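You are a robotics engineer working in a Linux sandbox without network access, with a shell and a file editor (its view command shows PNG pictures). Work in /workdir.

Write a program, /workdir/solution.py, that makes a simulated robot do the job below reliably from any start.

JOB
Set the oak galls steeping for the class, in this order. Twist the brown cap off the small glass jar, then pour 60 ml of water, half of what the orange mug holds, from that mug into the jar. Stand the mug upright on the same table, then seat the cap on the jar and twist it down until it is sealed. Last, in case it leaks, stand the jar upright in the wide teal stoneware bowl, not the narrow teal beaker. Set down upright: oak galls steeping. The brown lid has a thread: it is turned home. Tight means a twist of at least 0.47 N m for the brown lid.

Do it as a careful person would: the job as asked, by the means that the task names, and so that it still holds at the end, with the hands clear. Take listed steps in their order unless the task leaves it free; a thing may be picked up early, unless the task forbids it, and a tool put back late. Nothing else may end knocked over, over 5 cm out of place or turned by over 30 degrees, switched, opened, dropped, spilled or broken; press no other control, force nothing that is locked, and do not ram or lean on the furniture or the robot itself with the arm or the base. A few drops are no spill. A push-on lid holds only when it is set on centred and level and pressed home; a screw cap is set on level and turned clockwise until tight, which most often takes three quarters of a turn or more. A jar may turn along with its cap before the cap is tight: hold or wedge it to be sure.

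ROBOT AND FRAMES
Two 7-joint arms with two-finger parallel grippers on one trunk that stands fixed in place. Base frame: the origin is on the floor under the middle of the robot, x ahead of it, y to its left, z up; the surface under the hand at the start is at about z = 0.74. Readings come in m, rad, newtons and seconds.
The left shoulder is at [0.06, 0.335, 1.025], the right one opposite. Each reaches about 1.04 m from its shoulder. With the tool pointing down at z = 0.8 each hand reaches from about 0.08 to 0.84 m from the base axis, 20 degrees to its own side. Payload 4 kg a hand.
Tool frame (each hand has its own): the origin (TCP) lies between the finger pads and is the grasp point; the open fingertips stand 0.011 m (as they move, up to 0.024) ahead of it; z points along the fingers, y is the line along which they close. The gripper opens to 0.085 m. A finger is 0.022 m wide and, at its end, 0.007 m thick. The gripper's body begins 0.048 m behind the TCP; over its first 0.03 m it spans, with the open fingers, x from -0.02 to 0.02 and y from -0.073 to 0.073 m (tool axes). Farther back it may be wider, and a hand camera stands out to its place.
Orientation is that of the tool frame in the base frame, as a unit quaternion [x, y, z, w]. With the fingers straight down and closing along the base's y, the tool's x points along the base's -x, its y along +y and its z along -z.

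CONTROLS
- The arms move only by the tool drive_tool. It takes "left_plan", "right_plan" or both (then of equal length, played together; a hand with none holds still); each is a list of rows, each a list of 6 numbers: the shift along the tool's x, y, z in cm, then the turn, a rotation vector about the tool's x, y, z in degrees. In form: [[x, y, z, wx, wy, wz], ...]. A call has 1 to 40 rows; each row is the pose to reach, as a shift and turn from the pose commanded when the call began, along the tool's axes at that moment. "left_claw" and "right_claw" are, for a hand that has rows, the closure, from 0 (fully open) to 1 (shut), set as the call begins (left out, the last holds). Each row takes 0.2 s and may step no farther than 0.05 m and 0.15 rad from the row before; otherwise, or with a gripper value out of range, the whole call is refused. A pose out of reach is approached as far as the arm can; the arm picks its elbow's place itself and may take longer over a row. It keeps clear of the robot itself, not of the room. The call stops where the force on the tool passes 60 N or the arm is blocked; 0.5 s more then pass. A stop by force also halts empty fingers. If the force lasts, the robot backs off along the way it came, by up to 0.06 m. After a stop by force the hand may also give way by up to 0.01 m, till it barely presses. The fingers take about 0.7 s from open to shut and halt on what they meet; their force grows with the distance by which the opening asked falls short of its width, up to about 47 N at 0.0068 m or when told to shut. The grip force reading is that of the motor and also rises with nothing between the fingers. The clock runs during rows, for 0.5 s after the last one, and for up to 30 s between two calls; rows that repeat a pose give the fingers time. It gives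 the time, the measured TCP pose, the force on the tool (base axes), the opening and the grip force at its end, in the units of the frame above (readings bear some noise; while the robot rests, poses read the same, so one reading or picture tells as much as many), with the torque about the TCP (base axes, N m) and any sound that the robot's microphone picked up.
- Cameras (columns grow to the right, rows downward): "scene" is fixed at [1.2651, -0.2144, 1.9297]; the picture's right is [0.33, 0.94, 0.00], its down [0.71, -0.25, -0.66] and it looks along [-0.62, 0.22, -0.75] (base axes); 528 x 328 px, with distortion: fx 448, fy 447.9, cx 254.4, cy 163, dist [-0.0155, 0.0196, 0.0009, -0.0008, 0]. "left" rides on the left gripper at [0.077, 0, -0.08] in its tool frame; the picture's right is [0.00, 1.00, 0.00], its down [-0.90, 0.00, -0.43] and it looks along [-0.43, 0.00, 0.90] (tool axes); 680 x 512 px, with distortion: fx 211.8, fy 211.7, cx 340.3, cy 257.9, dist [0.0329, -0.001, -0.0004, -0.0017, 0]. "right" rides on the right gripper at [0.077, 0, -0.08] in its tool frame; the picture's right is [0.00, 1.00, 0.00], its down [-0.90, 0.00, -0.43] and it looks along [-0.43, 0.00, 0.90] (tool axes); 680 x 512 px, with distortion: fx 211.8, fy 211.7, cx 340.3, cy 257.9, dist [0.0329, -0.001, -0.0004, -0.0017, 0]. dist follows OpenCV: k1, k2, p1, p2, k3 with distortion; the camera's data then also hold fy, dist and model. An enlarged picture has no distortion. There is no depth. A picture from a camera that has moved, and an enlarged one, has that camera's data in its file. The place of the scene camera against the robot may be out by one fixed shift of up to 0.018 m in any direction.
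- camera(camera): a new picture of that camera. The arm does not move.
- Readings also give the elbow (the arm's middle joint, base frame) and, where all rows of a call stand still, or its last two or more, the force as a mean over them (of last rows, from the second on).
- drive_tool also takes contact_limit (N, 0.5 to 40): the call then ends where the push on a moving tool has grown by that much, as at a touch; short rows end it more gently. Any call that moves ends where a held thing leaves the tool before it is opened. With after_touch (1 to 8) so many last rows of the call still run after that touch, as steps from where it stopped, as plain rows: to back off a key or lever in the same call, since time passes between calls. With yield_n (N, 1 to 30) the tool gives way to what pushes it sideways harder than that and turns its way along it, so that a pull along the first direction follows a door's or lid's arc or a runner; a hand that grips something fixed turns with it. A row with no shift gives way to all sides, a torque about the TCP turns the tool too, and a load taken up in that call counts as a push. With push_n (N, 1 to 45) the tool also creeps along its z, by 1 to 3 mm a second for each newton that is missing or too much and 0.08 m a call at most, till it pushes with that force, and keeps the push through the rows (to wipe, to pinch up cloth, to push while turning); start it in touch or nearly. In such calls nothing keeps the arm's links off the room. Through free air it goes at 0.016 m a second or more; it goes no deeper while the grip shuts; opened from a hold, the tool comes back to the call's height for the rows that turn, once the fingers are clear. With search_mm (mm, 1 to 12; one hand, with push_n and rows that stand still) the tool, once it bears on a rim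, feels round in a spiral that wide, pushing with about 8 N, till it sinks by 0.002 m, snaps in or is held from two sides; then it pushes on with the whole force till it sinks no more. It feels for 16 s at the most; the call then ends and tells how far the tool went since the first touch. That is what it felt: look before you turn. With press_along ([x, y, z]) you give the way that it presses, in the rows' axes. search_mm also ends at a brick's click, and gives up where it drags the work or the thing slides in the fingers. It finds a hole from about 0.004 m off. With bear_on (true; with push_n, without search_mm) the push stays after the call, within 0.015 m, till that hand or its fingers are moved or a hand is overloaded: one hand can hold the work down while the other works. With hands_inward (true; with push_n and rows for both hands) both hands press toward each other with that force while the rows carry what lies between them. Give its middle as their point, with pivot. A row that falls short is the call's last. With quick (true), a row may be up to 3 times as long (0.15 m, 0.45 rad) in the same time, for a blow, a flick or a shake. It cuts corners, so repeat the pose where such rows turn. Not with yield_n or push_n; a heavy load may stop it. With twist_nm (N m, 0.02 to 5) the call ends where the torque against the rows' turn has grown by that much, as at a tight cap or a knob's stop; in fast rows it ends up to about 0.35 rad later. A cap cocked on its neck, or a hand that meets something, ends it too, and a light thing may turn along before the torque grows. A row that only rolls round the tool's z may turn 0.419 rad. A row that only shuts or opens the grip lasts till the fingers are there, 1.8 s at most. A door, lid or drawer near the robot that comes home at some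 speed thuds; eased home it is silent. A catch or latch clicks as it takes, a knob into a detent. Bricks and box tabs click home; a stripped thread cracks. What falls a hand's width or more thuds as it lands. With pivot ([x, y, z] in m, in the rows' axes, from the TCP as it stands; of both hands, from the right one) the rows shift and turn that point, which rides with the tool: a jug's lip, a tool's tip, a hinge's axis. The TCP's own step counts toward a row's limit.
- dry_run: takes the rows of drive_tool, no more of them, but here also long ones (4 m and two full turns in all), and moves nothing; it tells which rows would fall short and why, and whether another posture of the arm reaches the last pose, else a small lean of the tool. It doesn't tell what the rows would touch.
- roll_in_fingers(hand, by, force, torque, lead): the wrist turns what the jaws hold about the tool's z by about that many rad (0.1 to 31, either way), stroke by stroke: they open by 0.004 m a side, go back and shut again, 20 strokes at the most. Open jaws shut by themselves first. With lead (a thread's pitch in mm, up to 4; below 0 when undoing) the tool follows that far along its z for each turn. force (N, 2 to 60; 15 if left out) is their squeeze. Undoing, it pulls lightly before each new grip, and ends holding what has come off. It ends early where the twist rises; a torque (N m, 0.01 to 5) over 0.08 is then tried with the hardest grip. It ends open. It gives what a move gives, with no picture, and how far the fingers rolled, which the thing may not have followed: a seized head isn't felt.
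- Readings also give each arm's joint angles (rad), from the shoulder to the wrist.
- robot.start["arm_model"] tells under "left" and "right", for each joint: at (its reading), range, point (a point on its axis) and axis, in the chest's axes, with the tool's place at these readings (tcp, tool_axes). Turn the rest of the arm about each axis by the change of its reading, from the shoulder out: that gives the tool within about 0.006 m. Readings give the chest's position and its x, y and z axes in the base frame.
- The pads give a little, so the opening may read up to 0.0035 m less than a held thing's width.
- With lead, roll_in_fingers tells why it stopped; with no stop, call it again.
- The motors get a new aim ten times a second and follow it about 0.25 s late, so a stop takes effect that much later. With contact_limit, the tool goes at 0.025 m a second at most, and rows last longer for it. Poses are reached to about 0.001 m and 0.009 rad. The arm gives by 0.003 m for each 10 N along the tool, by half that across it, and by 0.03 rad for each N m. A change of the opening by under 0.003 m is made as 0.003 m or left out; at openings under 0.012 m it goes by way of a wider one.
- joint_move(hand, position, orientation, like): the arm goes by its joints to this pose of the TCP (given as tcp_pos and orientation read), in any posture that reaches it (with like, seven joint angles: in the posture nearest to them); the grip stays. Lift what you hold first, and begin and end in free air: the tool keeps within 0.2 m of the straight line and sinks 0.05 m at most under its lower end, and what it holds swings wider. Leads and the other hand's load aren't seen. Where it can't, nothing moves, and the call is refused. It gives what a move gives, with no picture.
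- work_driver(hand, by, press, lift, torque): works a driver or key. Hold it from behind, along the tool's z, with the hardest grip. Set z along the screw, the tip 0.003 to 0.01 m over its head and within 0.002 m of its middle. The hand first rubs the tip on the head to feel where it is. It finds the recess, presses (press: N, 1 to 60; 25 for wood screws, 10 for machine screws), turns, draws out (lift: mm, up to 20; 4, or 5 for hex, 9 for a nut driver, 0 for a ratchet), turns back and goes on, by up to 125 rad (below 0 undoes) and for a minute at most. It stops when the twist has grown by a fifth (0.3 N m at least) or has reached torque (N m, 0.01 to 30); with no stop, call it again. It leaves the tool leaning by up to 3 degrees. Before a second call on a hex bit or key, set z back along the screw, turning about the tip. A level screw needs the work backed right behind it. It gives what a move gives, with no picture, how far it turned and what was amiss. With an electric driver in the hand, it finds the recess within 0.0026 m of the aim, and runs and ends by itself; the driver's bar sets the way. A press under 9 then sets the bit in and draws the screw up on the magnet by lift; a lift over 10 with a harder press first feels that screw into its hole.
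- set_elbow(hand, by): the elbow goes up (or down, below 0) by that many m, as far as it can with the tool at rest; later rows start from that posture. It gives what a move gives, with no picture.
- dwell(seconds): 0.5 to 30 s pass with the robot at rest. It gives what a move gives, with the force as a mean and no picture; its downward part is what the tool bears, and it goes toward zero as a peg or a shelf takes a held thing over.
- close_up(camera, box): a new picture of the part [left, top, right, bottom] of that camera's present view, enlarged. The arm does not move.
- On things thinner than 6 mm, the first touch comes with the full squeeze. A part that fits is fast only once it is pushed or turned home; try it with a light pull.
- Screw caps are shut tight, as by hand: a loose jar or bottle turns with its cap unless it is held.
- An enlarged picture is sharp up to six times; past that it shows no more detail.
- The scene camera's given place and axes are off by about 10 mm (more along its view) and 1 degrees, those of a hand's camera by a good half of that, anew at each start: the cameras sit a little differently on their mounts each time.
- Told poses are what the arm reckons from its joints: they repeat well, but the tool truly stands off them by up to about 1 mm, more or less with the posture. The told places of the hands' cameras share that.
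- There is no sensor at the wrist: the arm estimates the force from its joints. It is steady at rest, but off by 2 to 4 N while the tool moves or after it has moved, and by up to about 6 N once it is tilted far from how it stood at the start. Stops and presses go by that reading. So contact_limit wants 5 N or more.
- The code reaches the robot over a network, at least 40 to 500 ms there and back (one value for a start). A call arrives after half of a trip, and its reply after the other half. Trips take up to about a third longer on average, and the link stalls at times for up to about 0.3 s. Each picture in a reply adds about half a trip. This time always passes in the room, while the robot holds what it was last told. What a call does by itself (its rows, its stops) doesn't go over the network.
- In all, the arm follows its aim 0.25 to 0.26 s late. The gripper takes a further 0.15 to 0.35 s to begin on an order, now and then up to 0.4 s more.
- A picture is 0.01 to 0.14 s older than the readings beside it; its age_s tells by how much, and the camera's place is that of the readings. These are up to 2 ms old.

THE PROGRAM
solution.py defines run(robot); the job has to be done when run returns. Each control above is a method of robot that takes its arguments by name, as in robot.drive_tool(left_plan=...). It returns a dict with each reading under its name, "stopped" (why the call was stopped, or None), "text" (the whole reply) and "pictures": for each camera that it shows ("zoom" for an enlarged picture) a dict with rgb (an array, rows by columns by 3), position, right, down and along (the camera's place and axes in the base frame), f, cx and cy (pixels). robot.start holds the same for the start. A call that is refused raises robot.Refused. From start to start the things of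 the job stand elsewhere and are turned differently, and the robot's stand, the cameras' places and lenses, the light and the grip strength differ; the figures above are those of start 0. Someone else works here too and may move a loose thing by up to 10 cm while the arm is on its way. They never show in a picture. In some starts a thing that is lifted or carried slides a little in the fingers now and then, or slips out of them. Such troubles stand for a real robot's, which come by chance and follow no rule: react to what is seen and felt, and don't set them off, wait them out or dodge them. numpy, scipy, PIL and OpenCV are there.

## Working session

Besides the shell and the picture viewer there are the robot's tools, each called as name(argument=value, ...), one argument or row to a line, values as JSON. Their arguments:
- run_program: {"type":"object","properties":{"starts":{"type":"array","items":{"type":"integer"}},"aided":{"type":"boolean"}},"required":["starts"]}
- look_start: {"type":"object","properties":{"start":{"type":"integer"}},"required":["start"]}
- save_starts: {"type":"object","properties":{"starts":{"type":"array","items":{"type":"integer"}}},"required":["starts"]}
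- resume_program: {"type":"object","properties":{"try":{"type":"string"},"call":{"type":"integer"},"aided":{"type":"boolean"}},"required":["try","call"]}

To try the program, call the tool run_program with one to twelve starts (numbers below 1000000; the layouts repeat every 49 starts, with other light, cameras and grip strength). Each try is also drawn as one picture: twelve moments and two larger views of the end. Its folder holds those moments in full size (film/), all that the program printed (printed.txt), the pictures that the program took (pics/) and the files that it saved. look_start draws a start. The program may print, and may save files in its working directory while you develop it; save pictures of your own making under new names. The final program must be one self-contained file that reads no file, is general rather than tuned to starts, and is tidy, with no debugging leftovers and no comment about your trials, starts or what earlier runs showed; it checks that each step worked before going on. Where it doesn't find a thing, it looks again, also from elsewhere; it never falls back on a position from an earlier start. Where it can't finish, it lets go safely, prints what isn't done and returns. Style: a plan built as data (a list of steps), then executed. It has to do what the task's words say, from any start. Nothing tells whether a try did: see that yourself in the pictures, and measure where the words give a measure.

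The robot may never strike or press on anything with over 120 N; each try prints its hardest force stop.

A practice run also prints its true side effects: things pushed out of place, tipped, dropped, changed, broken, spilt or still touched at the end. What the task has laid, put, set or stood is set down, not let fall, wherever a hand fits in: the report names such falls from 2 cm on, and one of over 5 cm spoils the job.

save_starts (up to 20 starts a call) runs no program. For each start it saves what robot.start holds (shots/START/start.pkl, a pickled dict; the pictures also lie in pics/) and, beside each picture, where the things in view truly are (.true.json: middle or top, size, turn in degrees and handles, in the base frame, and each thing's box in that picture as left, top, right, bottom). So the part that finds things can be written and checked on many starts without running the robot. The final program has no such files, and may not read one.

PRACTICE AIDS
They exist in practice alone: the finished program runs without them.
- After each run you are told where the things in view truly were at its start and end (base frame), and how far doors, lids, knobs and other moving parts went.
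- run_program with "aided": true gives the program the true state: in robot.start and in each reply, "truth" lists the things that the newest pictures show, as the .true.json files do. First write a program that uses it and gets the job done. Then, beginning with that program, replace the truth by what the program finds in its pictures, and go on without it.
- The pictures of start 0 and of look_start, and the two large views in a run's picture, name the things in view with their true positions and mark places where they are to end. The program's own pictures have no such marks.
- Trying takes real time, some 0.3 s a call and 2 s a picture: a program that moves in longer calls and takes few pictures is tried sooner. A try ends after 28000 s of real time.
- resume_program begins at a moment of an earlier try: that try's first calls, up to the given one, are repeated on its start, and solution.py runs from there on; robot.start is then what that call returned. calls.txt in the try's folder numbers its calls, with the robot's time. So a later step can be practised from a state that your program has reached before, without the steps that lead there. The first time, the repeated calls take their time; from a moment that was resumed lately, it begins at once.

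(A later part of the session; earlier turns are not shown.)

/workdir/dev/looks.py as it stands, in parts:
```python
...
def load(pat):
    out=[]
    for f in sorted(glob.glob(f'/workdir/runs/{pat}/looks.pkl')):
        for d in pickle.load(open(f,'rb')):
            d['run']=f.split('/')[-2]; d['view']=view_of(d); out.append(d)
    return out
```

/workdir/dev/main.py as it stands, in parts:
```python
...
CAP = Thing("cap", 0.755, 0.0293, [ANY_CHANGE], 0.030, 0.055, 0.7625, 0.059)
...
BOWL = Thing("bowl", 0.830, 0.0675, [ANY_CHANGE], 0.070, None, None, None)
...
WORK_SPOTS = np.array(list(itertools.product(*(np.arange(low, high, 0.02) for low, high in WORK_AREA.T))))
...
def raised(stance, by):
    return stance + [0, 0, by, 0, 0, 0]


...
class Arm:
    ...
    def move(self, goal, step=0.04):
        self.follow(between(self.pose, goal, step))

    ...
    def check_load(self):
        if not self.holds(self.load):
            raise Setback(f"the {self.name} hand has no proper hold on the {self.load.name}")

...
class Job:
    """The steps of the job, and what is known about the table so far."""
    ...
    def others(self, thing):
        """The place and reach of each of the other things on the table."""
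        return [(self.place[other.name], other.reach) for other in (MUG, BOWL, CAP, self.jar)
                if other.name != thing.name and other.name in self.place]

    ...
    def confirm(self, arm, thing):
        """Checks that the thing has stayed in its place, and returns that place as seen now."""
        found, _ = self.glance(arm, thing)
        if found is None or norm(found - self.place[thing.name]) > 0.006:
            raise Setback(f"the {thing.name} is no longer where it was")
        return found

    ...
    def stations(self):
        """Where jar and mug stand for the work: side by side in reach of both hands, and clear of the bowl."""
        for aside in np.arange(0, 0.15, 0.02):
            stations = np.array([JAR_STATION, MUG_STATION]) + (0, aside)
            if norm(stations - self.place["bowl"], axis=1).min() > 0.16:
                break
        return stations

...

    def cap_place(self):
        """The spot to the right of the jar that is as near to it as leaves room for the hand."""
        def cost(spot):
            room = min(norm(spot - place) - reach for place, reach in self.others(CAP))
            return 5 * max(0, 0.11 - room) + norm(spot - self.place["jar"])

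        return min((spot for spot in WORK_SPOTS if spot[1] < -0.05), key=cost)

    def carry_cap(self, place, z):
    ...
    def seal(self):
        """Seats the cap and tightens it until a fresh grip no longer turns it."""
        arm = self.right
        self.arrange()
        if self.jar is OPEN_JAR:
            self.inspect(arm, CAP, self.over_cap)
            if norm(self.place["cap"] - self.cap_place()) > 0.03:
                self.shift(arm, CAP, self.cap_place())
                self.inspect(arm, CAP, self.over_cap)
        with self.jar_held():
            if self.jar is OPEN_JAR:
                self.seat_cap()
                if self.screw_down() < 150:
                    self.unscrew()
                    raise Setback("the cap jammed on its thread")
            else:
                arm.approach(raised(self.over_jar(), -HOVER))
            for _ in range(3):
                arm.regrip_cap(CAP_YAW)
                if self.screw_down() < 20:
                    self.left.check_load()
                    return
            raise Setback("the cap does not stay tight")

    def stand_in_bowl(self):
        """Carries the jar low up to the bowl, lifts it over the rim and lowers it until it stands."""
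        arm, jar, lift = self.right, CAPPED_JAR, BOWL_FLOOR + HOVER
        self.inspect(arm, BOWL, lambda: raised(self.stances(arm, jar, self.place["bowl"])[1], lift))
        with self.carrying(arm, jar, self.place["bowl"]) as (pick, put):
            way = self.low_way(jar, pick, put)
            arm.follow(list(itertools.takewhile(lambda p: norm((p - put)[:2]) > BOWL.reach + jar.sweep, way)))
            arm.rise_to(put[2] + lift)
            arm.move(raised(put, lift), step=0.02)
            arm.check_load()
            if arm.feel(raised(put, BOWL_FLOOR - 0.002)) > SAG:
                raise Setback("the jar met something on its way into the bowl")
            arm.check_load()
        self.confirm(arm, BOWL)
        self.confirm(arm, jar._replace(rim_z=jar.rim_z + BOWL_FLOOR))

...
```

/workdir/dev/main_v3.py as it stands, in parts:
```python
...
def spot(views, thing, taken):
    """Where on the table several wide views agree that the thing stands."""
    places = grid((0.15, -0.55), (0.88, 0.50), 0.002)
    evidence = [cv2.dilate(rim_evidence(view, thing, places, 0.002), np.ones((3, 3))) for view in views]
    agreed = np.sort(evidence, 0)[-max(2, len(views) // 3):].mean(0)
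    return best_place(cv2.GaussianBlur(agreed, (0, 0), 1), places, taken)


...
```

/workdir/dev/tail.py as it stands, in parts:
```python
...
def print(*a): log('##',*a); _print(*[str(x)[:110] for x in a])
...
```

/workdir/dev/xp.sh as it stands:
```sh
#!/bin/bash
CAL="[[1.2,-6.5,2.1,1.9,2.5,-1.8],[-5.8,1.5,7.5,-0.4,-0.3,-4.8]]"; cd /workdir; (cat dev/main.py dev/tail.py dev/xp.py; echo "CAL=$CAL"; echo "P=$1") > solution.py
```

```bash
cd /workdir; grep -h -B1 "LOC.* bowl" runs/04[0-4]*/log.txt runs/031*/log.txt | grep -v "^--" | paste - - | sed -E 's/ +/ /g' | cut -c1-170 | sort | head -40; ls runs/044_start8/pics | grep zoom.png | tail -3
```

```text
 evidence 0.62 next 0.48 at [ 0.657 -0.22 ]	 LOC 213 bowl z0.83 -> [ 0.6578 -0.221 ] err [-1.2 -2. ] moved [-2.2 -3. ]
 evidence 0.64 next 0.44 at [ 0.317 -0.315]	 LOC 181 bowl z0.83 -> [ 0.3144 -0.3142] err [-0.6 0.8] moved [0.4 1.8]
 evidence 0.64 next 0.46 at [ 0.322 -0.31 ]	 LOC 292 bowl z0.83 -> [ 0.3193 -0.3097] err [0.3 1.3] moved [1.3 0.3]
 evidence 0.65 next 0.38 at [ 0.429 -0.201]	 LOC 224 bowl z0.83 -> [ 0.4286 -0.2012] err [0.6 0.8] moved [2.6 0.8]
 evidence 0.65 next 0.38 at [ 0.475 -0.356]	 LOC 180 bowl z0.83 -> [ 0.4764 -0.356 ] err [0.4 0. ] moved [2.4 0. ]
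 evidence 0.65 next 0.40 at [ 0.691 -0.292]	 LOC 179 bowl z0.83 -> [ 0.6916 -0.2941] err [ 1.6 -0.1] moved [-0.4 -0.1]
 evidence 0.65 next 0.55 at [ 0.737 -0.346]	 LOC 180 bowl z0.83 -> [ 0.7375 -0.3481] err [-0.5 -0.1] moved [ 3.5 -4.1]
 evidence 0.66 next 0.38 at [ 0.436 -0.269]	 LOC 196 bowl z0.83 -> [ 0.4359 -0.2699] err [1.9 0.1] moved [1.9 0.1]
 evidence 0.67 next 0.36 at [ 0.421 -0.153]	 LOC 261 bowl z0.83 -> [ 0.4186 -0.1522] err [-0.4 -0.2] moved [ 2.6 -0.2]
 evidence 0.67 next 0.40 at [ 0.389 -0.297]	 LOC 190 bowl z0.83 -> [ 0.3874 -0.2955] err [ 0.4 -0.5] moved [1.4 0.5]
 evidence 0.67 next 0.40 at [ 0.542 -0.381]	 LOC 180 bowl z0.83 -> [ 0.5428 -0.3832] err [-0.2 -0.2] moved [2.8 0.8]
 evidence 0.67 next 0.42 at [ 0.381 -0.254]	 LOC 188 bowl z0.83 -> [ 0.3832 -0.2539] err [0.2 0.1] moved [1.2 0.1]
 evidence 0.67 next 0.48 at [ 0.693 -0.203]	 LOC 183 bowl z0.83 -> [ 0.6947 -0.2018] err [-0.3 0.2] moved [-1.3 -1.8]
 evidence 0.68 next 0.39 at [ 0.69 -0.28]	 LOC 198 bowl z0.83 -> [ 0.6911 -0.2805] err [0.1 0.5] moved [-0.9 1.5]
 evidence 0.69 next 0.36 at [ 0.469 -0.371]	 LOC 171 bowl z0.83 -> [ 0.4698 -0.371 ] err [1.8 1. ] moved [ 1.8 -1. ]
 evidence 0.70 next 0.41 at [ 0.516 -0.124]	 LOC 181 bowl z0.83 -> [ 0.5161 -0.1249] err [-0.9 0.1] moved [ 2.1 -0.9]
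 evidence 0.70 next 0.43 at [ 0.342 -0.085]	 LOC 205 bowl z0.83 -> [ 0.3435 -0.0849] err [-0.5 1.1] moved [1.5 1.1]
213_zoom.png
220_zoom.png
225_zoom.png
```

```bash
cd /workdir; python3 - <<'E'
p='dev/main.py'; s=open(p).read()
def rep(a,b,n=1):
    global s
    assert s.count(a)==n,(a,s.count(a)); s=s.replace(a,b)
rep('''            arm.move(raised(put, lift), step=0.02)
            arm.check_load()
''','''            arm.move(raised(put, lift), step=0.02)
            arm.check_load()
            self.confirm(arm, BOWL)
''')
rep('''    def cap_place(self):
        """The spot to the right of the jar that is as near to it as leaves room for the hand."""
        def cost(spot):
            room = min(norm(spot - place) - reach for place, reach in self.others(CAP))
            return 5 * max(0, 0.11 - room) + norm(spot - self.place["jar"])

        return min((spot for spot in WORK_SPOTS if spot[1] < -0.05), key=cost)
''','''    def awkwardness(self, spot):
        """A cost for the cap's place: it should lie to the right of the jar, as near as leaves room for the hand."""
        room = min(norm(spot - place) - reach for place, reach in self.others(CAP))
        return 5 * max(0, 0.11 - room, spot[1] + 0.07) + norm(spot - self.place["jar"])

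    def cap_place(self):
        return min(WORK_SPOTS, key=self.awkwardness)
''')
rep('''            if norm(self.place["cap"] - self.cap_place()) > 0.03:
''','''            if self.awkwardness(self.place["cap"]) > self.awkwardness(self.cap_place()) + 0.05:
''')
open(p,'w').write(s)
E
python3 - <<'E'
import sys,json,glob; sys.path.insert(0,'/workdir/dev')
import numpy as np, main as M, main_v3 as V
for s in range(49):
    T={}
    for g in glob.glob(f'/workdir/shots/{s}/pics/*.true.json'):
        for t in json.load(open(g))['things']: T[t['name']]=t
    j=M.Job.__new__(M.Job); j.jar=M.OPEN_JAR; j.place={'bowl':np.array(T['stoneware bowl']['centre'][:2])}
    a,b=j.stations(); j.place.update(jar=a,mug=b)
    c=j.cap_place(); old=V.Job.cap_place(j)
    room=min(np.linalg.norm(c-p)-r for p,r in j.others(M.CAP))
    if np.linalg.norm(c-old)>0.001 or room<0.105 or a[1]>0.051: print(s,j.place['bowl'],a,c.round(2),old.round(2),round(room,3))
E
awk 'length>120' dev/main.py; sed -n 660,950p dev/main.py
```

```text
1 [ 0.419 -0.152] [0.477 0.05 ] [ 0.44 -0.03] [ 0.48 -0.33] 0.053
17 [ 0.425 -0.191] [0.477 0.05 ] [ 0.3  -0.07] [ 0.3  -0.07] 0.096
21 [ 0.337 -0.153] [0.477 0.05 ] [ 0.48 -0.07] [ 0.48 -0.07] 0.085
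28 [ 0.428 -0.202] [0.477 0.05 ] [ 0.4  -0.05] [ 0.3  -0.09] 0.085
29 [ 0.393 -0.241] [0.477 0.05 ] [ 0.48 -0.09] [ 0.48 -0.09] 0.104
48 [ 0.338 -0.147] [0.477 0.05 ] [ 0.48 -0.07] [ 0.48 -0.07] 0.085
                self.shift(jar_arm, self.jar, next(good, max(spots, key=room)))
            self.shift(self.left, MUG, mug_station)
            self.inspect_mug()
        if self.misplaced() == [self.jar]:
            self.shift(jar_arm, self.jar, jar_station)
        self.check_arranged()

    # Working at the stations

    def over_jar(self):
        return pose(self.place["jar"], CAPPED_JAR.grip_z + HOVER, CAP_YAW)

    def over_cap(self):
        return pose(self.place["cap"], CAP.grip_z + HOVER, CAP_YAW)

    def inspect_mug(self):
        return self.inspect(self.left, MUG, lambda: pose(self.place["mug"], MUG.grip_z + HOVER, HANDLE_HEADING - 90))

    def water(self):
        """The volume in the mug, as the middle one of readings from three sides."""
        arm, views = self.left, [self.inspect_mug()]
        for yaw in arm.pose[3] + np.array([30, 60]):
            arm.travel(pose(arm.pose[:2], arm.pose[2], yaw))
            views.append(arm.close_up(MUG, self.place["mug"]))
        return np.median([water_in_mug(view, self.place["mug"]) for view in views])

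    @contextmanager
    def beside(self, grip, gap):
        """Keeps the left hand ready, a gap behind a grip from the side, and withdraws it afterwards."""
        arm, ready = self.left, backed(grip, gap)
        upright = pose(ready[:2], 0.96, ready[3])
        arm.travel(upright)
        arm.move(raised(ready, 0.12))
        try:
            arm.approach(ready)
            yield
        finally:
            if arm.load:
                arm.release()
            if arm.pose[2] < ready[2] + 0.01:
                arm.move(ready, step=0.01)
            arm.move(raised(ready, 0.12), step=0.03)
            arm.move(upright)

    @contextmanager
    def jar_held(self):
        """Holds the jar's body with the left hand. The right hand starts above it and ends empty and clear."""
        self.inspect_mug()
        self.inspect(self.right, self.jar, self.over_jar)
        self.check_arranged()
        self.make_way_for(self.left)
        grip = backed(pose(self.place["jar"], 0.779, 270, -60), 0.008)
        with self.beside(grip, 0.05):
            try:
                self.right.travel(self.over_jar())
                self.confirm(self.right, self.jar)
                self.left.approach(grip)
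                self.left.grip(OPEN_JAR)
                self.place["jar"] = self.confirm(self.right, self.jar)
                yield
            finally:
                if self.jar is OPEN_JAR and self.right.load:
                    self.lay_cap_down()
                self.right.release()
                self.right.travel(self.right.home)

    def awkwardness(self, spot):
        """A cost for the cap's place: it should lie to the right of the jar, as near as leaves room for the hand."""
        room = min(norm(spot - place) - reach for place, reach in self.others(CAP))
        return 5 * max(0, 0.11 - room, spot[1] + 0.07) + norm(spot - self.place["jar"])

    def cap_place(self):
        return min(WORK_SPOTS, key=self.awkwardness)

    def carry_cap(self, place, z):
        """Takes the cap over jar and bowl to that place and height; returns whether it is still in the fingers."""
        arm, clear_z = self.right, CAP_SEAT_Z + 0.028
        stops = [arm.pose, *(pose(xy, clear_z, CAP_YAW) for xy in (arm.pose[:2], place)), pose(place, z, CAP_YAW)]
        return arm.holds(CAP) and arm.play(through(stops, 0.02)) and arm.holds(CAP)

    def lay_cap_down(self):
        self.place["cap"] = self.cap_place()
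        if self.carry_cap(self.place["cap"], CAP.grip_z + SKIM):
            self.right.feel(pose(self.place["cap"], CAP.grip_z - 0.001, CAP_YAW))

    def unscrew(self):
        """With the jar held and the right hand around the cap: twists the cap off and lifts it."""
        arm = self.right
        for _ in range(5):
            arm.regrip_cap(CAP_YAW - STROKE)
            if not arm.twist(CAP_YAW, turn=7):
                raise Setback("the cap does not turn")
        seat = arm.pose
        stuck = arm.feel(raised(seat, 0.026)) > 0.002
        arm.check_load()
        if stuck:
            arm.move(seat, step=0.005)
            raise Setback("the cap has not come free")
        self.jar = OPEN_JAR

    def uncap(self):
        """Takes the cap off the jar and checks that it then lies on the table."""
        if self.jar is CAPPED_JAR:
            self.arrange()
            with self.jar_held():
                self.right.approach(raised(self.over_jar(), -HOVER))
                self.unscrew()
        self.inspect(self.right, CAP, self.over_cap)

    def unhook(self, grip):
        """Lets the mug go and draws the finger out of its handle, lower down each time that the mug comes along."""
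        arm = self.left
        arm.release()
        for lower in (0, 0.003, 0.006, 0.009):
            arm.feel(raised(grip, -lower))
            arm.move(backed(raised(grip, -lower), MUG_GAP), step=0.01)
            found, _ = self.glance(arm, MUG)
            if found is not None and norm(found - arm.pose[:2]) > 0.8 * MUG_GAP:
                return

    def pour_once(self, water, keep):
        """Takes the mug with one finger through its handle, pours all but `keep` and stands it where it stood."""
        mug, jar, arm = self.place["mug"], self.place["jar"], self.left
        grip = backed(pose(mug, 0.793, self.handle - 90, 75), 0.003)
        brink = tilt_that_keeps(water) - 5

        def tilts(start, end, step, ahead=0):
            count = int(np.ceil(abs(end - start) / step)) + 1
            return [pouring_pose(grip, mug, jar, tilt, ahead) for tilt in np.linspace(start, end, count)[1:]]

        def check_hold(rim, tolerance):
            arm.check_load()
            found = locate(arm.close_up(MUG, mug, grip), MUG._replace(edges=[ANY_CHANGE]), mug, [])
            if found is None or norm(found - rim) > tolerance:
                raise Setback("the mug is out of place in the fingers")
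            return found

        self.right.travel(pose(jar + (-0.04, -0.22), 0.98, -15))
        with self.beside(grip, MUG_GAP):
            self.confirm(arm, MUG)
            self.confirm(self.right, OPEN_JAR)
            arm.approach(grip)
            try:
                arm.grip(MUG)
                last_drop, rim = tilt_that_keeps(keep) + OVERTILT + arm.pose[5], check_hold(mug, 0.012)
                arm.move(raised(grip, 0.12), step=0.015)
                arm.check_load()
                arm.move(pouring_pose(grip, mug, jar, 0), step=0.015)
                check_hold(rim, 0.006)
                arm.follow(tilts(0, brink, 3))
                check_hold(rim, 0.006)
                self.confirm(self.right, OPEN_JAR)
                flow = tilts(brink, last_drop, 4)
                arm.follow(flow + flow[-1:] * 3 + tilts(last_drop, brink - 12, 8, ahead=0.01))
            finally:
                if arm.pose[5] > 3:
                    arm.play(tilts(arm.pose[5], 0, 3))
                if norm((arm.pose - grip)[:2]) > 0.005:
                    arm.play(between(arm.pose, raised(grip, 0.12), step=0.015))
                arm.feel(raised(grip, -0.001))
                self.unhook(grip)

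    def pour(self):
        """Pours until the level in the mug shows that the jar has had its dose."""
        for _ in range(5):
            water = self.water()
            self.water_at_first = self.water_at_first or water
            poured = self.water_at_first - water
            if poured >= DOSE - DOSE_TOLERANCE:
                self.dosed = True
                print(f"Poured {poured:.0f} ml of {self.water_at_first:.0f} ml, by the level in the mug.")
                return
            self.inspect(self.right, self.jar, self.over_jar)
            if self.misplaced():
                self.arrange()
            else:
                self.pour_once(water, keep=max(5, self.water_at_first - DOSE))
        raise Setback("the jar has not had its dose yet")

    def seat_cap(self):
        """Takes the cap from the table and lowers it onto the neck, where it must rest on the start of the thread."""
        arm = self.right
        arm.travel(self.over_cap())
        arm.approach(pose(self.confirm(arm, CAP), CAP.grip_z, CAP_YAW))
        del self.place["cap"]
        arm.grip(CAP)
        seat = pose(self.place["jar"], CAP_SEAT_Z, CAP_YAW)
        if not self.carry_cap(self.place["jar"], CAP_SEAT_Z + 0.022):
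            raise Setback("the cap has not reached the jar")
        arm.feel(raised(seat, -0.008), step=0.002)
        if arm.pose[2] > seat[2] + 0.004:
            arm.play([arm.pose] * 2, push_n=8, search_mm=5)
        if abs(arm.pose[2] - seat[2]) > 0.004 or not arm.holds(CAP):
            raise Setback("the cap does not settle on the neck")
        arm.move(raised(arm.pose, -0.001))
        self.jar = CAPPED_JAR

    def screw_down(self):
        """Turns the cap clockwise, stroke by stroke, until it resists; returns how far it turned."""
        arm, turned = self.right, 0
        for _ in range(7):
            free = arm.twist(CAP_YAW - STROKE, turn=2.6, twist_nm=SEALING_TORQUE)
            turned += CAP_YAW - arm.pose[3]
            if not free:
                return turned
            arm.regrip_cap(CAP_YAW)
        raise Setback("the cap does not get tight")

    def seal(self):
        """Seats the cap and tightens it until a fresh grip no longer turns it."""
        arm = self.right
        self.arrange()
        if self.jar is OPEN_JAR:
            self.inspect(arm, CAP, self.over_cap)
            if self.awkwardness(self.place["cap"]) > self.awkwardness(self.cap_place()) + 0.05:
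                self.shift(arm, CAP, self.cap_place())
                self.inspect(arm, CAP, self.over_cap)
        with self.jar_held():
            if self.jar is OPEN_JAR:
                self.seat_cap()
                if self.screw_down() < 150:
                    self.unscrew()
                    raise Setback("the cap jammed on its thread")
            else:
                arm.approach(raised(self.over_jar(), -HOVER))
            for _ in range(3):
                arm.regrip_cap(CAP_YAW)
                if self.screw_down() < 20:
                    self.left.check_load()
                    return
            raise Setback("the cap does not stay tight")

    def stand_in_bowl(self):
        """Carries the jar low up to the bowl, lifts it over the rim and lowers it until it stands."""
        arm, jar, lift = self.right, CAPPED_JAR, BOWL_FLOOR + HOVER
        self.inspect(arm, BOWL, lambda: raised(self.stances(arm, jar, self.place["bowl"])[1], lift))
        with self.carrying(arm, jar, self.place["bowl"]) as (pick, put):
            way = self.low_way(jar, pick, put)
            arm.follow(list(itertools.takewhile(lambda p: norm((p - put)[:2]) > BOWL.reach + jar.sweep, way)))
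            arm.rise_to(put[2] + lift)
            arm.move(raised(put, lift), step=0.02)
            arm.check_load()
            self.confirm(arm, BOWL)
            if arm.feel(raised(put, BOWL_FLOOR - 0.002)) > SAG:
                raise Setback("the jar met something on its way into the bowl")
            arm.check_load()
        self.confirm(arm, BOWL)
        self.confirm(arm, jar._replace(rim_z=jar.rim_z + BOWL_FLOOR))

    def clear_hands(self):
        for arm in (self.left, self.right):
            arm.travel(arm.home)


# ---------------------------------------------------------------- The plan

Step = namedtuple("Step", "what action tries")
PLAN = [
    Step("find the jar, the mug and the bowl", Job.survey, 3),
    Step("set mug and jar side by side", Job.arrange, 8),
    Step("twist the cap off the jar", Job.uncap, 4),
    Step("pour 60 ml into the jar and stand the mug upright", Job.pour, 8),
    Step("seat the cap and twist it tight", Job.seal, 5),
    Step("stand the jar in the bowl", Job.stand_in_bowl, 5),
]
WITHDRAWAL = Step("take the hands clear", Job.clear_hands, 3)


def succeeds(step, job, refusal):
    for _ in range(step.tries):
        try:
            step.action(job)
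            return True
        except (Setback, refusal) as trouble:
            print(f"Setback in '{step.what}': {trouble}")
    return False


def run(robot):
    job = Job(robot)
    remaining = list(itertools.dropwhile(lambda step: succeeds(step, job, robot.Refused), PLAN))
    if not succeeds(WITHDRAWAL, job, robot.Refused):
        remaining.append(WITHDRAWAL)
    if remaining:
        print("Not done: " + "; ".join(step.what for step in remaining) + ".")
    else:
        print("The oak galls are steeping.")
```

```bash
cd /workdir; python3 - <<'E'
p='dev/main.py'; s=open(p).read()
a='5 * max(0, 0.11 - room, spot[1] + 0.07) + norm(spot - self.place["jar"])'
assert a in s
s=s.replace(a,'5 * max(0, 0.11 - room) + 10 * max(0, spot[1] + 0.07) + norm(spot - self.place["jar"])')
open(p,'w').write(s)
E
python3 - <<'E'
import sys,json,glob; sys.path.insert(0,'/workdir/dev')
import numpy as np, main as M, main_v3 as V
rng=np.random.default_rng(0); n=0
for s in range(49):
    T={}
    for g in glob.glob(f'/workdir/shots/{s}/pics/*.true.json'):
        for t in json.load(open(g))['things']: T[t['name']]=t
    j=M.Job.__new__(M.Job); j.jar=M.OPEN_JAR; j.place={'bowl':np.array(T['stoneware bowl']['centre'][:2])}
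    a,b=j.stations(); j.place.update(jar=a,mug=b)
    c=j.cap_place(); old=V.Job.cap_place(j)
    room=min(np.linalg.norm(c-p)-r for p,r in j.others(M.CAP))
    if np.linalg.norm(c-old)>0.001 or room<0.105 or a[1]>0.051: print(s,j.place['bowl'],a,c.round(2),old.round(2),round(room,3))
    for k in range(10):
        j.place.update(jar=a+rng.normal(0,.002,2),mug=b+rng.normal(0,.005,2))
        n+=j.awkwardness(c+rng.normal(0,.001,2))>j.awkwardness(j.cap_place())+0.05
print('needless shifts',n,'of 490')
E
awk 'length>120' dev/main.py; cp dev/main.py solution.py
```

```text
17 [ 0.425 -0.191] [0.477 0.05 ] [ 0.3  -0.07] [ 0.3  -0.07] 0.096
21 [ 0.337 -0.153] [0.477 0.05 ] [ 0.48 -0.07] [ 0.48 -0.07] 0.085
28 [ 0.428 -0.202] [0.477 0.05 ] [ 0.3  -0.09] [ 0.3  -0.09] 0.1
29 [ 0.393 -0.241] [0.477 0.05 ] [ 0.48 -0.09] [ 0.48 -0.09] 0.104
48 [ 0.338 -0.147] [0.477 0.05 ] [ 0.48 -0.07] [ 0.48 -0.07] 0.085
needless shifts 1 of 490
```

run_program(
  starts=[197,213,224,241,247,252,259,264,276,283,297,311],
)

```text
start 197: the program ran to its end; ended at 479 s after 200 calls; force stops 0; side effects: none; picture: runs/058_start197/film.png
truly, at the start (base frame, m): oak gall jar middle [0.649, -0.166, 0.789], turned -14.0 degrees; mug middle [0.494, 0.066, 0.787], turned 138.0 degrees; stoneware bowl middle [0.419, -0.152, 0.786], turned 94.0 degrees; brown lid middle [0.649, -0.166, 0.834], turned -14.0 degrees
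truly, at the end (base frame, m): oak gall jar middle [0.42, -0.149, 0.793], turned -18.0 degrees; mug middle [0.315, 0.108, 0.787], turned 151.0 degrees; stoneware bowl middle [0.419, -0.152, 0.786], turned 94.0 degrees; brown lid middle [0.42, -0.149, 0.838], turned -142.0 degrees; yarn ball middle [0.275, 0.53, 0.78], turned -100.0 degrees; yarn ball middle [0.61, 0.292, 0.78], turned -120.0 degrees; yarn ball middle [0.677, 0.407, 0.78], turned 160.0 degrees; yarn ball middle [0.638, 0.537, 0.78], turned 180.0 degrees; yarn ball middle [0.541, 0.642, 0.78], turned 160.0 degrees
Poured 60 ml of 119 ml, by the level in the mug.
The oak galls are steeping.

start 213: the program ran to its end; ended at 549 s after 198 calls; force stops 0; side effects: none; picture: runs/058_start213/film.png
truly, at the start (base frame, m): oak gall jar middle [0.558, 0.094, 0.789], turned -93.0 degrees; mug middle [0.448, 0.202, 0.787], turned -90.0 degrees; stoneware bowl middle [0.425, -0.191, 0.786], turned -110.0 degrees; brown lid middle [0.558, 0.094, 0.834], turned -93.0 degrees; yarn ball middle [0.325, 0.48, 0.78], turned -100.0 degrees; yarn ball middle [0.66, 0.242, 0.78], turned -120.0 degrees
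truly, at the end (base frame, m): oak gall jar middle [0.427, -0.189, 0.793], turned -93.0 degrees; mug middle [0.321, 0.106, 0.787], turned 150.0 degrees; stoneware bowl middle [0.425, -0.191, 0.786], turned -110.0 degrees; brown lid middle [0.427, -0.189, 0.838], turned 142.0 degrees; yarn ball middle [0.325, 0.48, 0.78], turned -100.0 degrees; yarn ball middle [0.66, 0.242, 0.78], turned -120.0 degrees; yarn ball middle [0.591, 0.592, 0.78], turned 160.0 degrees; yarn ball middle [0.688, 0.487, 0.78], turned 180.0 degrees; yarn ball middle [0.727, 0.357, 0.78], turned 160.0 degrees
Poured 58 ml of 121 ml, by the level in the mug.
The oak galls are steeping.

start 224: the program ran to its end; ended at 462 s after 197 calls; force stops 0; side effects: none; picture: runs/058_start224/film.png
truly, at the start (base frame, m): oak gall jar middle [0.389, 0.017, 0.789], turned -146.0 degrees; mug middle [0.423, 0.325, 0.787], turned -61.0 degrees; stoneware bowl middle [0.428, -0.202, 0.786], turned -178.0 degrees; brown lid middle [0.389, 0.017, 0.834], turned -146.0 degrees; yarn ball middle [0.61, 0.242, 0.78], turned -120.0 degrees
truly, at the end (base frame, m): oak gall jar middle [0.429, -0.201, 0.793], turned -147.0 degrees; mug middle [0.317, 0.107, 0.787], turned 148.0 degrees; stoneware bowl middle [0.428, -0.202, 0.786], turned -178.0 degrees; brown lid middle [0.429, -0.2, 0.838], turned 87.0 degrees; yarn ball middle [0.275, 0.48, 0.78], turned -100.0 degrees; yarn ball middle [0.61, 0.242, 0.78], turned -120.0 degrees; yarn ball middle [0.638, 0.487, 0.78], turned 180.0 degrees; yarn ball middle [0.541, 0.592, 0.78], turned 160.0 degrees; yarn ball middle [0.677, 0.357, 0.78], turned 160.0 degrees
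Poured 63 ml of 117 ml, by the level in the mug.
The oak galls are steeping.

start 241: the program ran to its end; ended at 513 s after 197 calls; force stops 0; side effects: none; picture: runs/058_start241/film.png
truly, at the start (base frame, m): oak gall jar middle [0.353, 0.137, 0.789], turned -159.0 degrees; mug middle [0.455, 0.264, 0.787], turned 29.0 degrees; far class table top [0.8, 0.275, 0.74], turned 180.0 degrees; stoneware bowl middle [0.344, -0.086, 0.786], turned 76.0 degrees; brown lid middle [0.353, 0.137, 0.834], turned -159.0 degrees; yarn ball middle [0.61, 0.292, 0.78], turned -120.0 degrees; yarn ball middle [0.638, 0.537, 0.78], turned 180.0 degrees; yarn ball middle [0.677, 0.407, 0.78], turned 160.0 degrees; yarn ball middle [0.275, 0.53, 0.78], turned -100.0 degrees; yarn ball middle [0.541, 0.642, 0.78], turned 160.0 degrees; yarn ball middle [0.78, 0.484, 0.78], turned -170.0 degrees; yarn ball middle [0.762, 0.291, 0.78], turned 130.0 degrees; yarn ball middle [0.689, 0.666, 0.78], turned 180.0 degrees
truly, at the end (base frame, m): oak gall jar middle [0.344, -0.085, 0.793], turned -165.0 degrees; mug middle [0.319, 0.108, 0.787], turned 149.0 degrees; far class table top [0.8, 0.275, 0.74], turned 180.0 degrees; stoneware bowl middle [0.344, -0.086, 0.786], turned 76.0 degrees; yarn ball middle [0.275, 0.53, 0.78], turned -100.0 degrees; brown lid middle [0.344, -0.085, 0.838], turned 70.0 degrees; yarn ball middle [0.61, 0.292, 0.78], turned -120.0 degrees; yarn ball middle [0.677, 0.407, 0.78], turned 160.0 degrees; yarn ball middle [0.638, 0.537, 0.78], turned 180.0 degrees; yarn ball middle [0.541, 0.642, 0.78], turned 160.0 degrees
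Poured 60 ml of 119 ml, by the level in the mug.
The oak galls are steeping.

start 247: the program ran to its end; ended at 510 s after 199 calls; force stops 0; side effects: none; picture: runs/058_start247/film.png
truly, at the start (base frame, m): oak gall jar middle [0.389, -0.165, 0.789], turned 134.0 degrees; mug middle [0.381, 0.256, 0.787], turned -63.0 degrees; far class table top [0.85, 0.175, 0.74], turned 180.0 degrees; stoneware bowl middle [0.468, -0.372, 0.786], turned -127.0 degrees; brown lid middle [0.389, -0.165, 0.834], turned 134.0 degrees
truly, at the end (base frame, m): oak gall jar middle [0.47, -0.371, 0.793], turned 132.0 degrees; mug middle [0.321, 0.112, 0.787], turned 145.0 degrees; far class table top [0.85, 0.175, 0.74], turned 180.0 degrees; stoneware bowl middle [0.468, -0.372, 0.786], turned -127.0 degrees; brown lid middle [0.47, -0.371, 0.838], turned 3.0 degrees; yarn ball middle [0.325, 0.43, 0.78], turned -100.0 degrees; yarn ball middle [0.591, 0.542, 0.78], turned 160.0 degrees; yarn ball middle [0.391, 0.645, 0.78], turned 135.0 degrees; yarn ball middle [0.688, 0.437, 0.78], turned 180.0 degrees; yarn ball middle [0.66, 0.192, 0.78], turned -120.0 degrees; yarn ball middle [0.515, 0.66, 0.78], turned 145.0 degrees; yarn ball middle [0.727, 0.307, 0.78], turned 160.0 degrees
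Poured 59 ml of 119 ml, by the level in the mug.
The oak galls are steeping.

start 252: the program ran to its end; ended at 469 s after 196 calls; force stops 0; side effects: none; picture: runs/058_start252/film.png
truly, at the start (base frame, m): oak gall jar middle [0.335, -0.104, 0.789], turned 57.0 degrees; mug middle [0.282, 0.049, 0.787], turned -1.0 degrees; far class table top [0.8, 0.225, 0.74], turned -180.0 degrees; stoneware bowl middle [0.675, -0.201, 0.786], turned -159.0 degrees; brown lid middle [0.335, -0.104, 0.834], turned 57.0 degrees
truly, at the end (base frame, m): oak gall jar middle [0.675, -0.201, 0.793], turned 55.0 degrees; mug middle [0.321, 0.107, 0.787], turned 160.0 degrees; far class table top [0.8, 0.225, 0.74], turned -180.0 degrees; stoneware bowl middle [0.675, -0.201, 0.786], turned -159.0 degrees; yarn ball middle [0.275, 0.48, 0.78], turned -100.0 degrees; yarn ball middle [0.61, 0.243, 0.78], turned -120.0 degrees; brown lid middle [0.675, -0.201, 0.838], turned -72.0 degrees; yarn ball middle [0.638, 0.487, 0.78], turned -180.0 degrees; yarn ball middle [0.541, 0.592, 0.78], turned 160.0 degrees; yarn ball middle [0.677, 0.357, 0.78], turned 160.0 degrees; yarn ball middle [0.34, 0.695, 0.78], turned 135.0 degrees; yarn ball middle [0.465, 0.71, 0.78], turned 145.0 degrees
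Poured 57 ml of 121 ml, by the level in the mug.
The oak galls are steeping.

start 259: the program ran to its end; ended at 538 s after 230 calls; force stops 0; side effects: none; picture: runs/058_start259/film.png
truly, at the start (base frame, m): oak gall jar middle [0.431, -0.117, 0.789], turned 166.0 degrees; mug middle [0.331, 0.215, 0.787], turned -91.0 degrees; stoneware bowl middle [0.602, -0.295, 0.786], turned -117.0 degrees; brown lid middle [0.431, -0.117, 0.834], turned 166.0 degrees
truly, at the end (base frame, m): oak gall jar middle [0.604, -0.294, 0.793], turned 162.0 degrees; mug middle [0.315, 0.114, 0.787], turned 156.0 degrees; stoneware bowl middle [0.602, -0.295, 0.786], turned -117.0 degrees; yarn ball middle [0.325, 0.43, 0.78], turned -100.0 degrees; brown lid middle [0.604, -0.294, 0.838], turned 34.0 degrees; yarn ball middle [0.591, 0.542, 0.78], turned 160.0 degrees; yarn ball middle [0.391, 0.645, 0.78], turned 135.0 degrees; yarn ball middle [0.688, 0.437, 0.78], turned 180.0 degrees; yarn ball middle [0.66, 0.192, 0.78], turned -120.0 degrees; yarn ball middle [0.515, 0.66, 0.78], turned 145.0 degrees; yarn ball middle [0.727, 0.307, 0.78], turned 160.0 degrees
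Setback in 'pour 60 ml into the jar and stand the mug upright': the mug is out of place in the fingers
Poured 61 ml of 119 ml, by the level in the mug.
The oak galls are steeping.

start 264: the program ran to its end; ended at 506 s after 195 calls; force stops 0; side effects: none; picture: runs/058_start264/film.png
truly, at the start (base frame, m): oak gall jar middle [0.451, -0.093, 0.789], turned 67.0 degrees; mug middle [0.304, 0.182, 0.787], turned 154.0 degrees; stoneware bowl middle [0.705, -0.4, 0.786], turned -137.0 degrees; brown lid middle [0.451, -0.093, 0.834], turned 67.0 degrees; yarn ball middle [0.61, 0.193, 0.78], turned -120.0 degrees; yarn ball middle [0.729, 0.086, 0.78], turned 160.0 degrees; yarn ball middle [0.677, 0.307, 0.78], turned 160.0 degrees
truly, at the end (base frame, m): oak gall jar middle [0.707, -0.401, 0.793], turned 70.0 degrees; mug middle [0.318, 0.109, 0.787], turned 155.0 degrees; stoneware bowl middle [0.705, -0.4, 0.786], turned -137.0 degrees; yarn ball middle [0.275, 0.43, 0.78], turned -100.0 degrees; yarn ball middle [0.541, 0.542, 0.78], turned 160.0 degrees; yarn ball middle [0.638, 0.437, 0.78], turned -180.0 degrees; brown lid middle [0.707, -0.401, 0.838], turned -50.0 degrees; yarn ball middle [0.61, 0.193, 0.78], turned -120.0 degrees; yarn ball middle [0.677, 0.307, 0.78], turned 160.0 degrees; yarn ball middle [0.34, 0.645, 0.78], turned 135.0 degrees; yarn ball middle [0.465, 0.66, 0.78], turned 145.0 degrees; yarn ball middle [0.688, 0.566, 0.78], turned -180.0 degrees
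Poured 61 ml of 119 ml, by the level in the mug.
The oak galls are steeping.

start 276: the program ran to its end; ended at 482 s after 198 calls; force stops 0; side effects: none; picture: runs/058_start276/film.png
truly, at the start (base frame, m): oak gall jar middle [0.663, -0.124, 0.789], turned -66.0 degrees; mug middle [0.516, -0.029, 0.787], turned -178.0 degrees; far class table top [0.85, 0.275, 0.74], turned 180.0 degrees; stoneware bowl middle [0.546, -0.283, 0.786], turned 160.0 degrees; brown lid middle [0.663, -0.124, 0.834], turned -66.0 degrees
truly, at the end (base frame, m): oak gall jar middle [0.546, -0.281, 0.793], turned -66.0 degrees; mug middle [0.318, 0.109, 0.787], turned 149.0 degrees; far class table top [0.85, 0.275, 0.74], turned 180.0 degrees; stoneware bowl middle [0.546, -0.283, 0.786], turned 160.0 degrees; brown lid middle [0.546, -0.281, 0.838], turned 172.0 degrees; yarn ball middle [0.325, 0.53, 0.78], turned -100.0 degrees; yarn ball middle [0.66, 0.292, 0.78], turned -120.0 degrees; yarn ball middle [0.727, 0.407, 0.78], turned 160.0 degrees; yarn ball middle [0.688, 0.537, 0.78], turned 180.0 degrees; yarn ball middle [0.591, 0.642, 0.78], turned 160.0 degrees
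Poured 58 ml of 120 ml, by the level in the mug.
The oak galls are steeping.

start 283: the program ran to its end; ended at 499 s after 200 calls; force stops 0; side effects: none; picture: runs/058_start283/film.png
truly, at the start (base frame, m): oak gall jar middle [0.571, 0.04, 0.789], turned 38.0 degrees; mug middle [0.347, -0.106, 0.787], turned -103.0 degrees; stoneware bowl middle [0.548, -0.354, 0.786], turned -93.0 degrees; brown lid middle [0.571, 0.04, 0.834], turned 38.0 degrees; yarn ball middle [0.66, 0.242, 0.78], turned -120.0 degrees
truly, at the end (base frame, m): oak gall jar middle [0.548, -0.353, 0.793], turned 39.0 degrees; mug middle [0.319, 0.11, 0.787], turned 145.0 degrees; stoneware bowl middle [0.548, -0.354, 0.786], turned -93.0 degrees; brown lid middle [0.548, -0.353, 0.838], turned -86.0 degrees; yarn ball middle [0.325, 0.48, 0.78], turned -100.0 degrees; yarn ball middle [0.66, 0.242, 0.78], turned -120.0 degrees; yarn ball middle [0.591, 0.592, 0.78], turned 160.0 degrees; yarn ball middle [0.688, 0.487, 0.78], turned 180.0 degrees; yarn ball middle [0.727, 0.357, 0.78], turned 160.0 degrees
Poured 58 ml of 121 ml, by the level in the mug.
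The oak galls are steeping.

start 297: the program ran to its end; ended at 487 s after 198 calls; force stops 0; side effects: none; picture: runs/058_start297/film.png
truly, at the start (base frame, m): oak gall jar middle [0.258, -0.151, 0.789], turned 86.0 degrees; mug middle [0.334, 0.161, 0.787], turned -111.0 degrees; stoneware bowl middle [0.577, -0.302, 0.786], turned 84.0 degrees; brown lid middle [0.258, -0.151, 0.834], turned 86.0 degrees; yarn ball middle [0.61, 0.242, 0.78], turned -120.0 degrees; yarn ball middle [0.73, 0.136, 0.78], turned 160.0 degrees
truly, at the end (base frame, m): oak gall jar middle [0.577, -0.302, 0.793], turned 84.0 degrees; mug middle [0.318, 0.108, 0.787], turned 150.0 degrees; stoneware bowl middle [0.577, -0.302, 0.786], turned 84.0 degrees; brown lid middle [0.577, -0.302, 0.838], turned -37.0 degrees; yarn ball middle [0.275, 0.48, 0.78], turned -100.0 degrees; yarn ball middle [0.61, 0.242, 0.78], turned -120.0 degrees; yarn ball middle [0.638, 0.487, 0.78], turned 180.0 degrees; yarn ball middle [0.541, 0.592, 0.78], turned 160.0 degrees; yarn ball middle [0.677, 0.357, 0.78], turned 160.0 degrees; yarn ball middle [0.341, 0.695, 0.78], turned 135.0 degrees; yarn ball middle [0.465, 0.71, 0.78], turned 145.0 degrees
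Poured 60 ml of 119 ml, by the level in the mug.
The oak galls are steeping.

start 311: the program ran to its end; ended at 512 s after 198 calls; force stops 0; side effects: none; picture: runs/058_start311/film.png
truly, at the start (base frame, m): oak gall jar middle [0.558, 0.094, 0.789], turned -93.0 degrees; mug middle [0.448, 0.202, 0.787], turned -90.0 degrees; stoneware bowl middle [0.425, -0.191, 0.786], turned -110.0 degrees; brown lid middle [0.558, 0.094, 0.834], turned -93.0 degrees; yarn ball middle [0.325, 0.48, 0.78], turned -100.0 degrees; yarn ball middle [0.66, 0.242, 0.78], turned -120.0 degrees; yarn ball middle [0.727, 0.357, 0.78], turned 160.0 degrees; yarn ball middle [0.688, 0.487, 0.78], turned 180.0 degrees; yarn ball middle [0.591, 0.592, 0.78], turned 160.0 degrees
truly, at the end (base frame, m): oak gall jar middle [0.426, -0.19, 0.793], turned -95.0 degrees; mug middle [0.318, 0.109, 0.787], turned 144.0 degrees; stoneware bowl middle [0.425, -0.191, 0.786], turned -110.0 degrees; brown lid middle [0.426, -0.19, 0.838], turned 134.0 degrees; yarn ball middle [0.325, 0.48, 0.78], turned -100.0 degrees; yarn ball middle [0.66, 0.242, 0.78], turned -120.0 degrees; yarn ball middle [0.591, 0.592, 0.78], turned 160.0 degrees; yarn ball middle [0.688, 0.487, 0.78], turned 180.0 degrees; yarn ball middle [0.727, 0.357, 0.78], turned 160.0 degrees; yarn ball middle [0.391, 0.695, 0.78], turned 135.0 degrees
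Poured 58 ml of 120 ml, by the level in the mug.
The oak galls are steeping.
```

```bash
cd /workdir && cmp dev/main.py solution.py && echo same && wc -l solution.py && ls runs | tail -15 && ls runs/058_start259
```

```text
same
946 solution.py
055_start146
056_start146
057_start146
058_start197
058_start213
058_start224
058_start241
058_start247
058_start252
058_start259
058_start264
058_start276
058_start283
058_start297
058_start311
calls.txt
film
film.png
pics
printed.txt
solution.py
```

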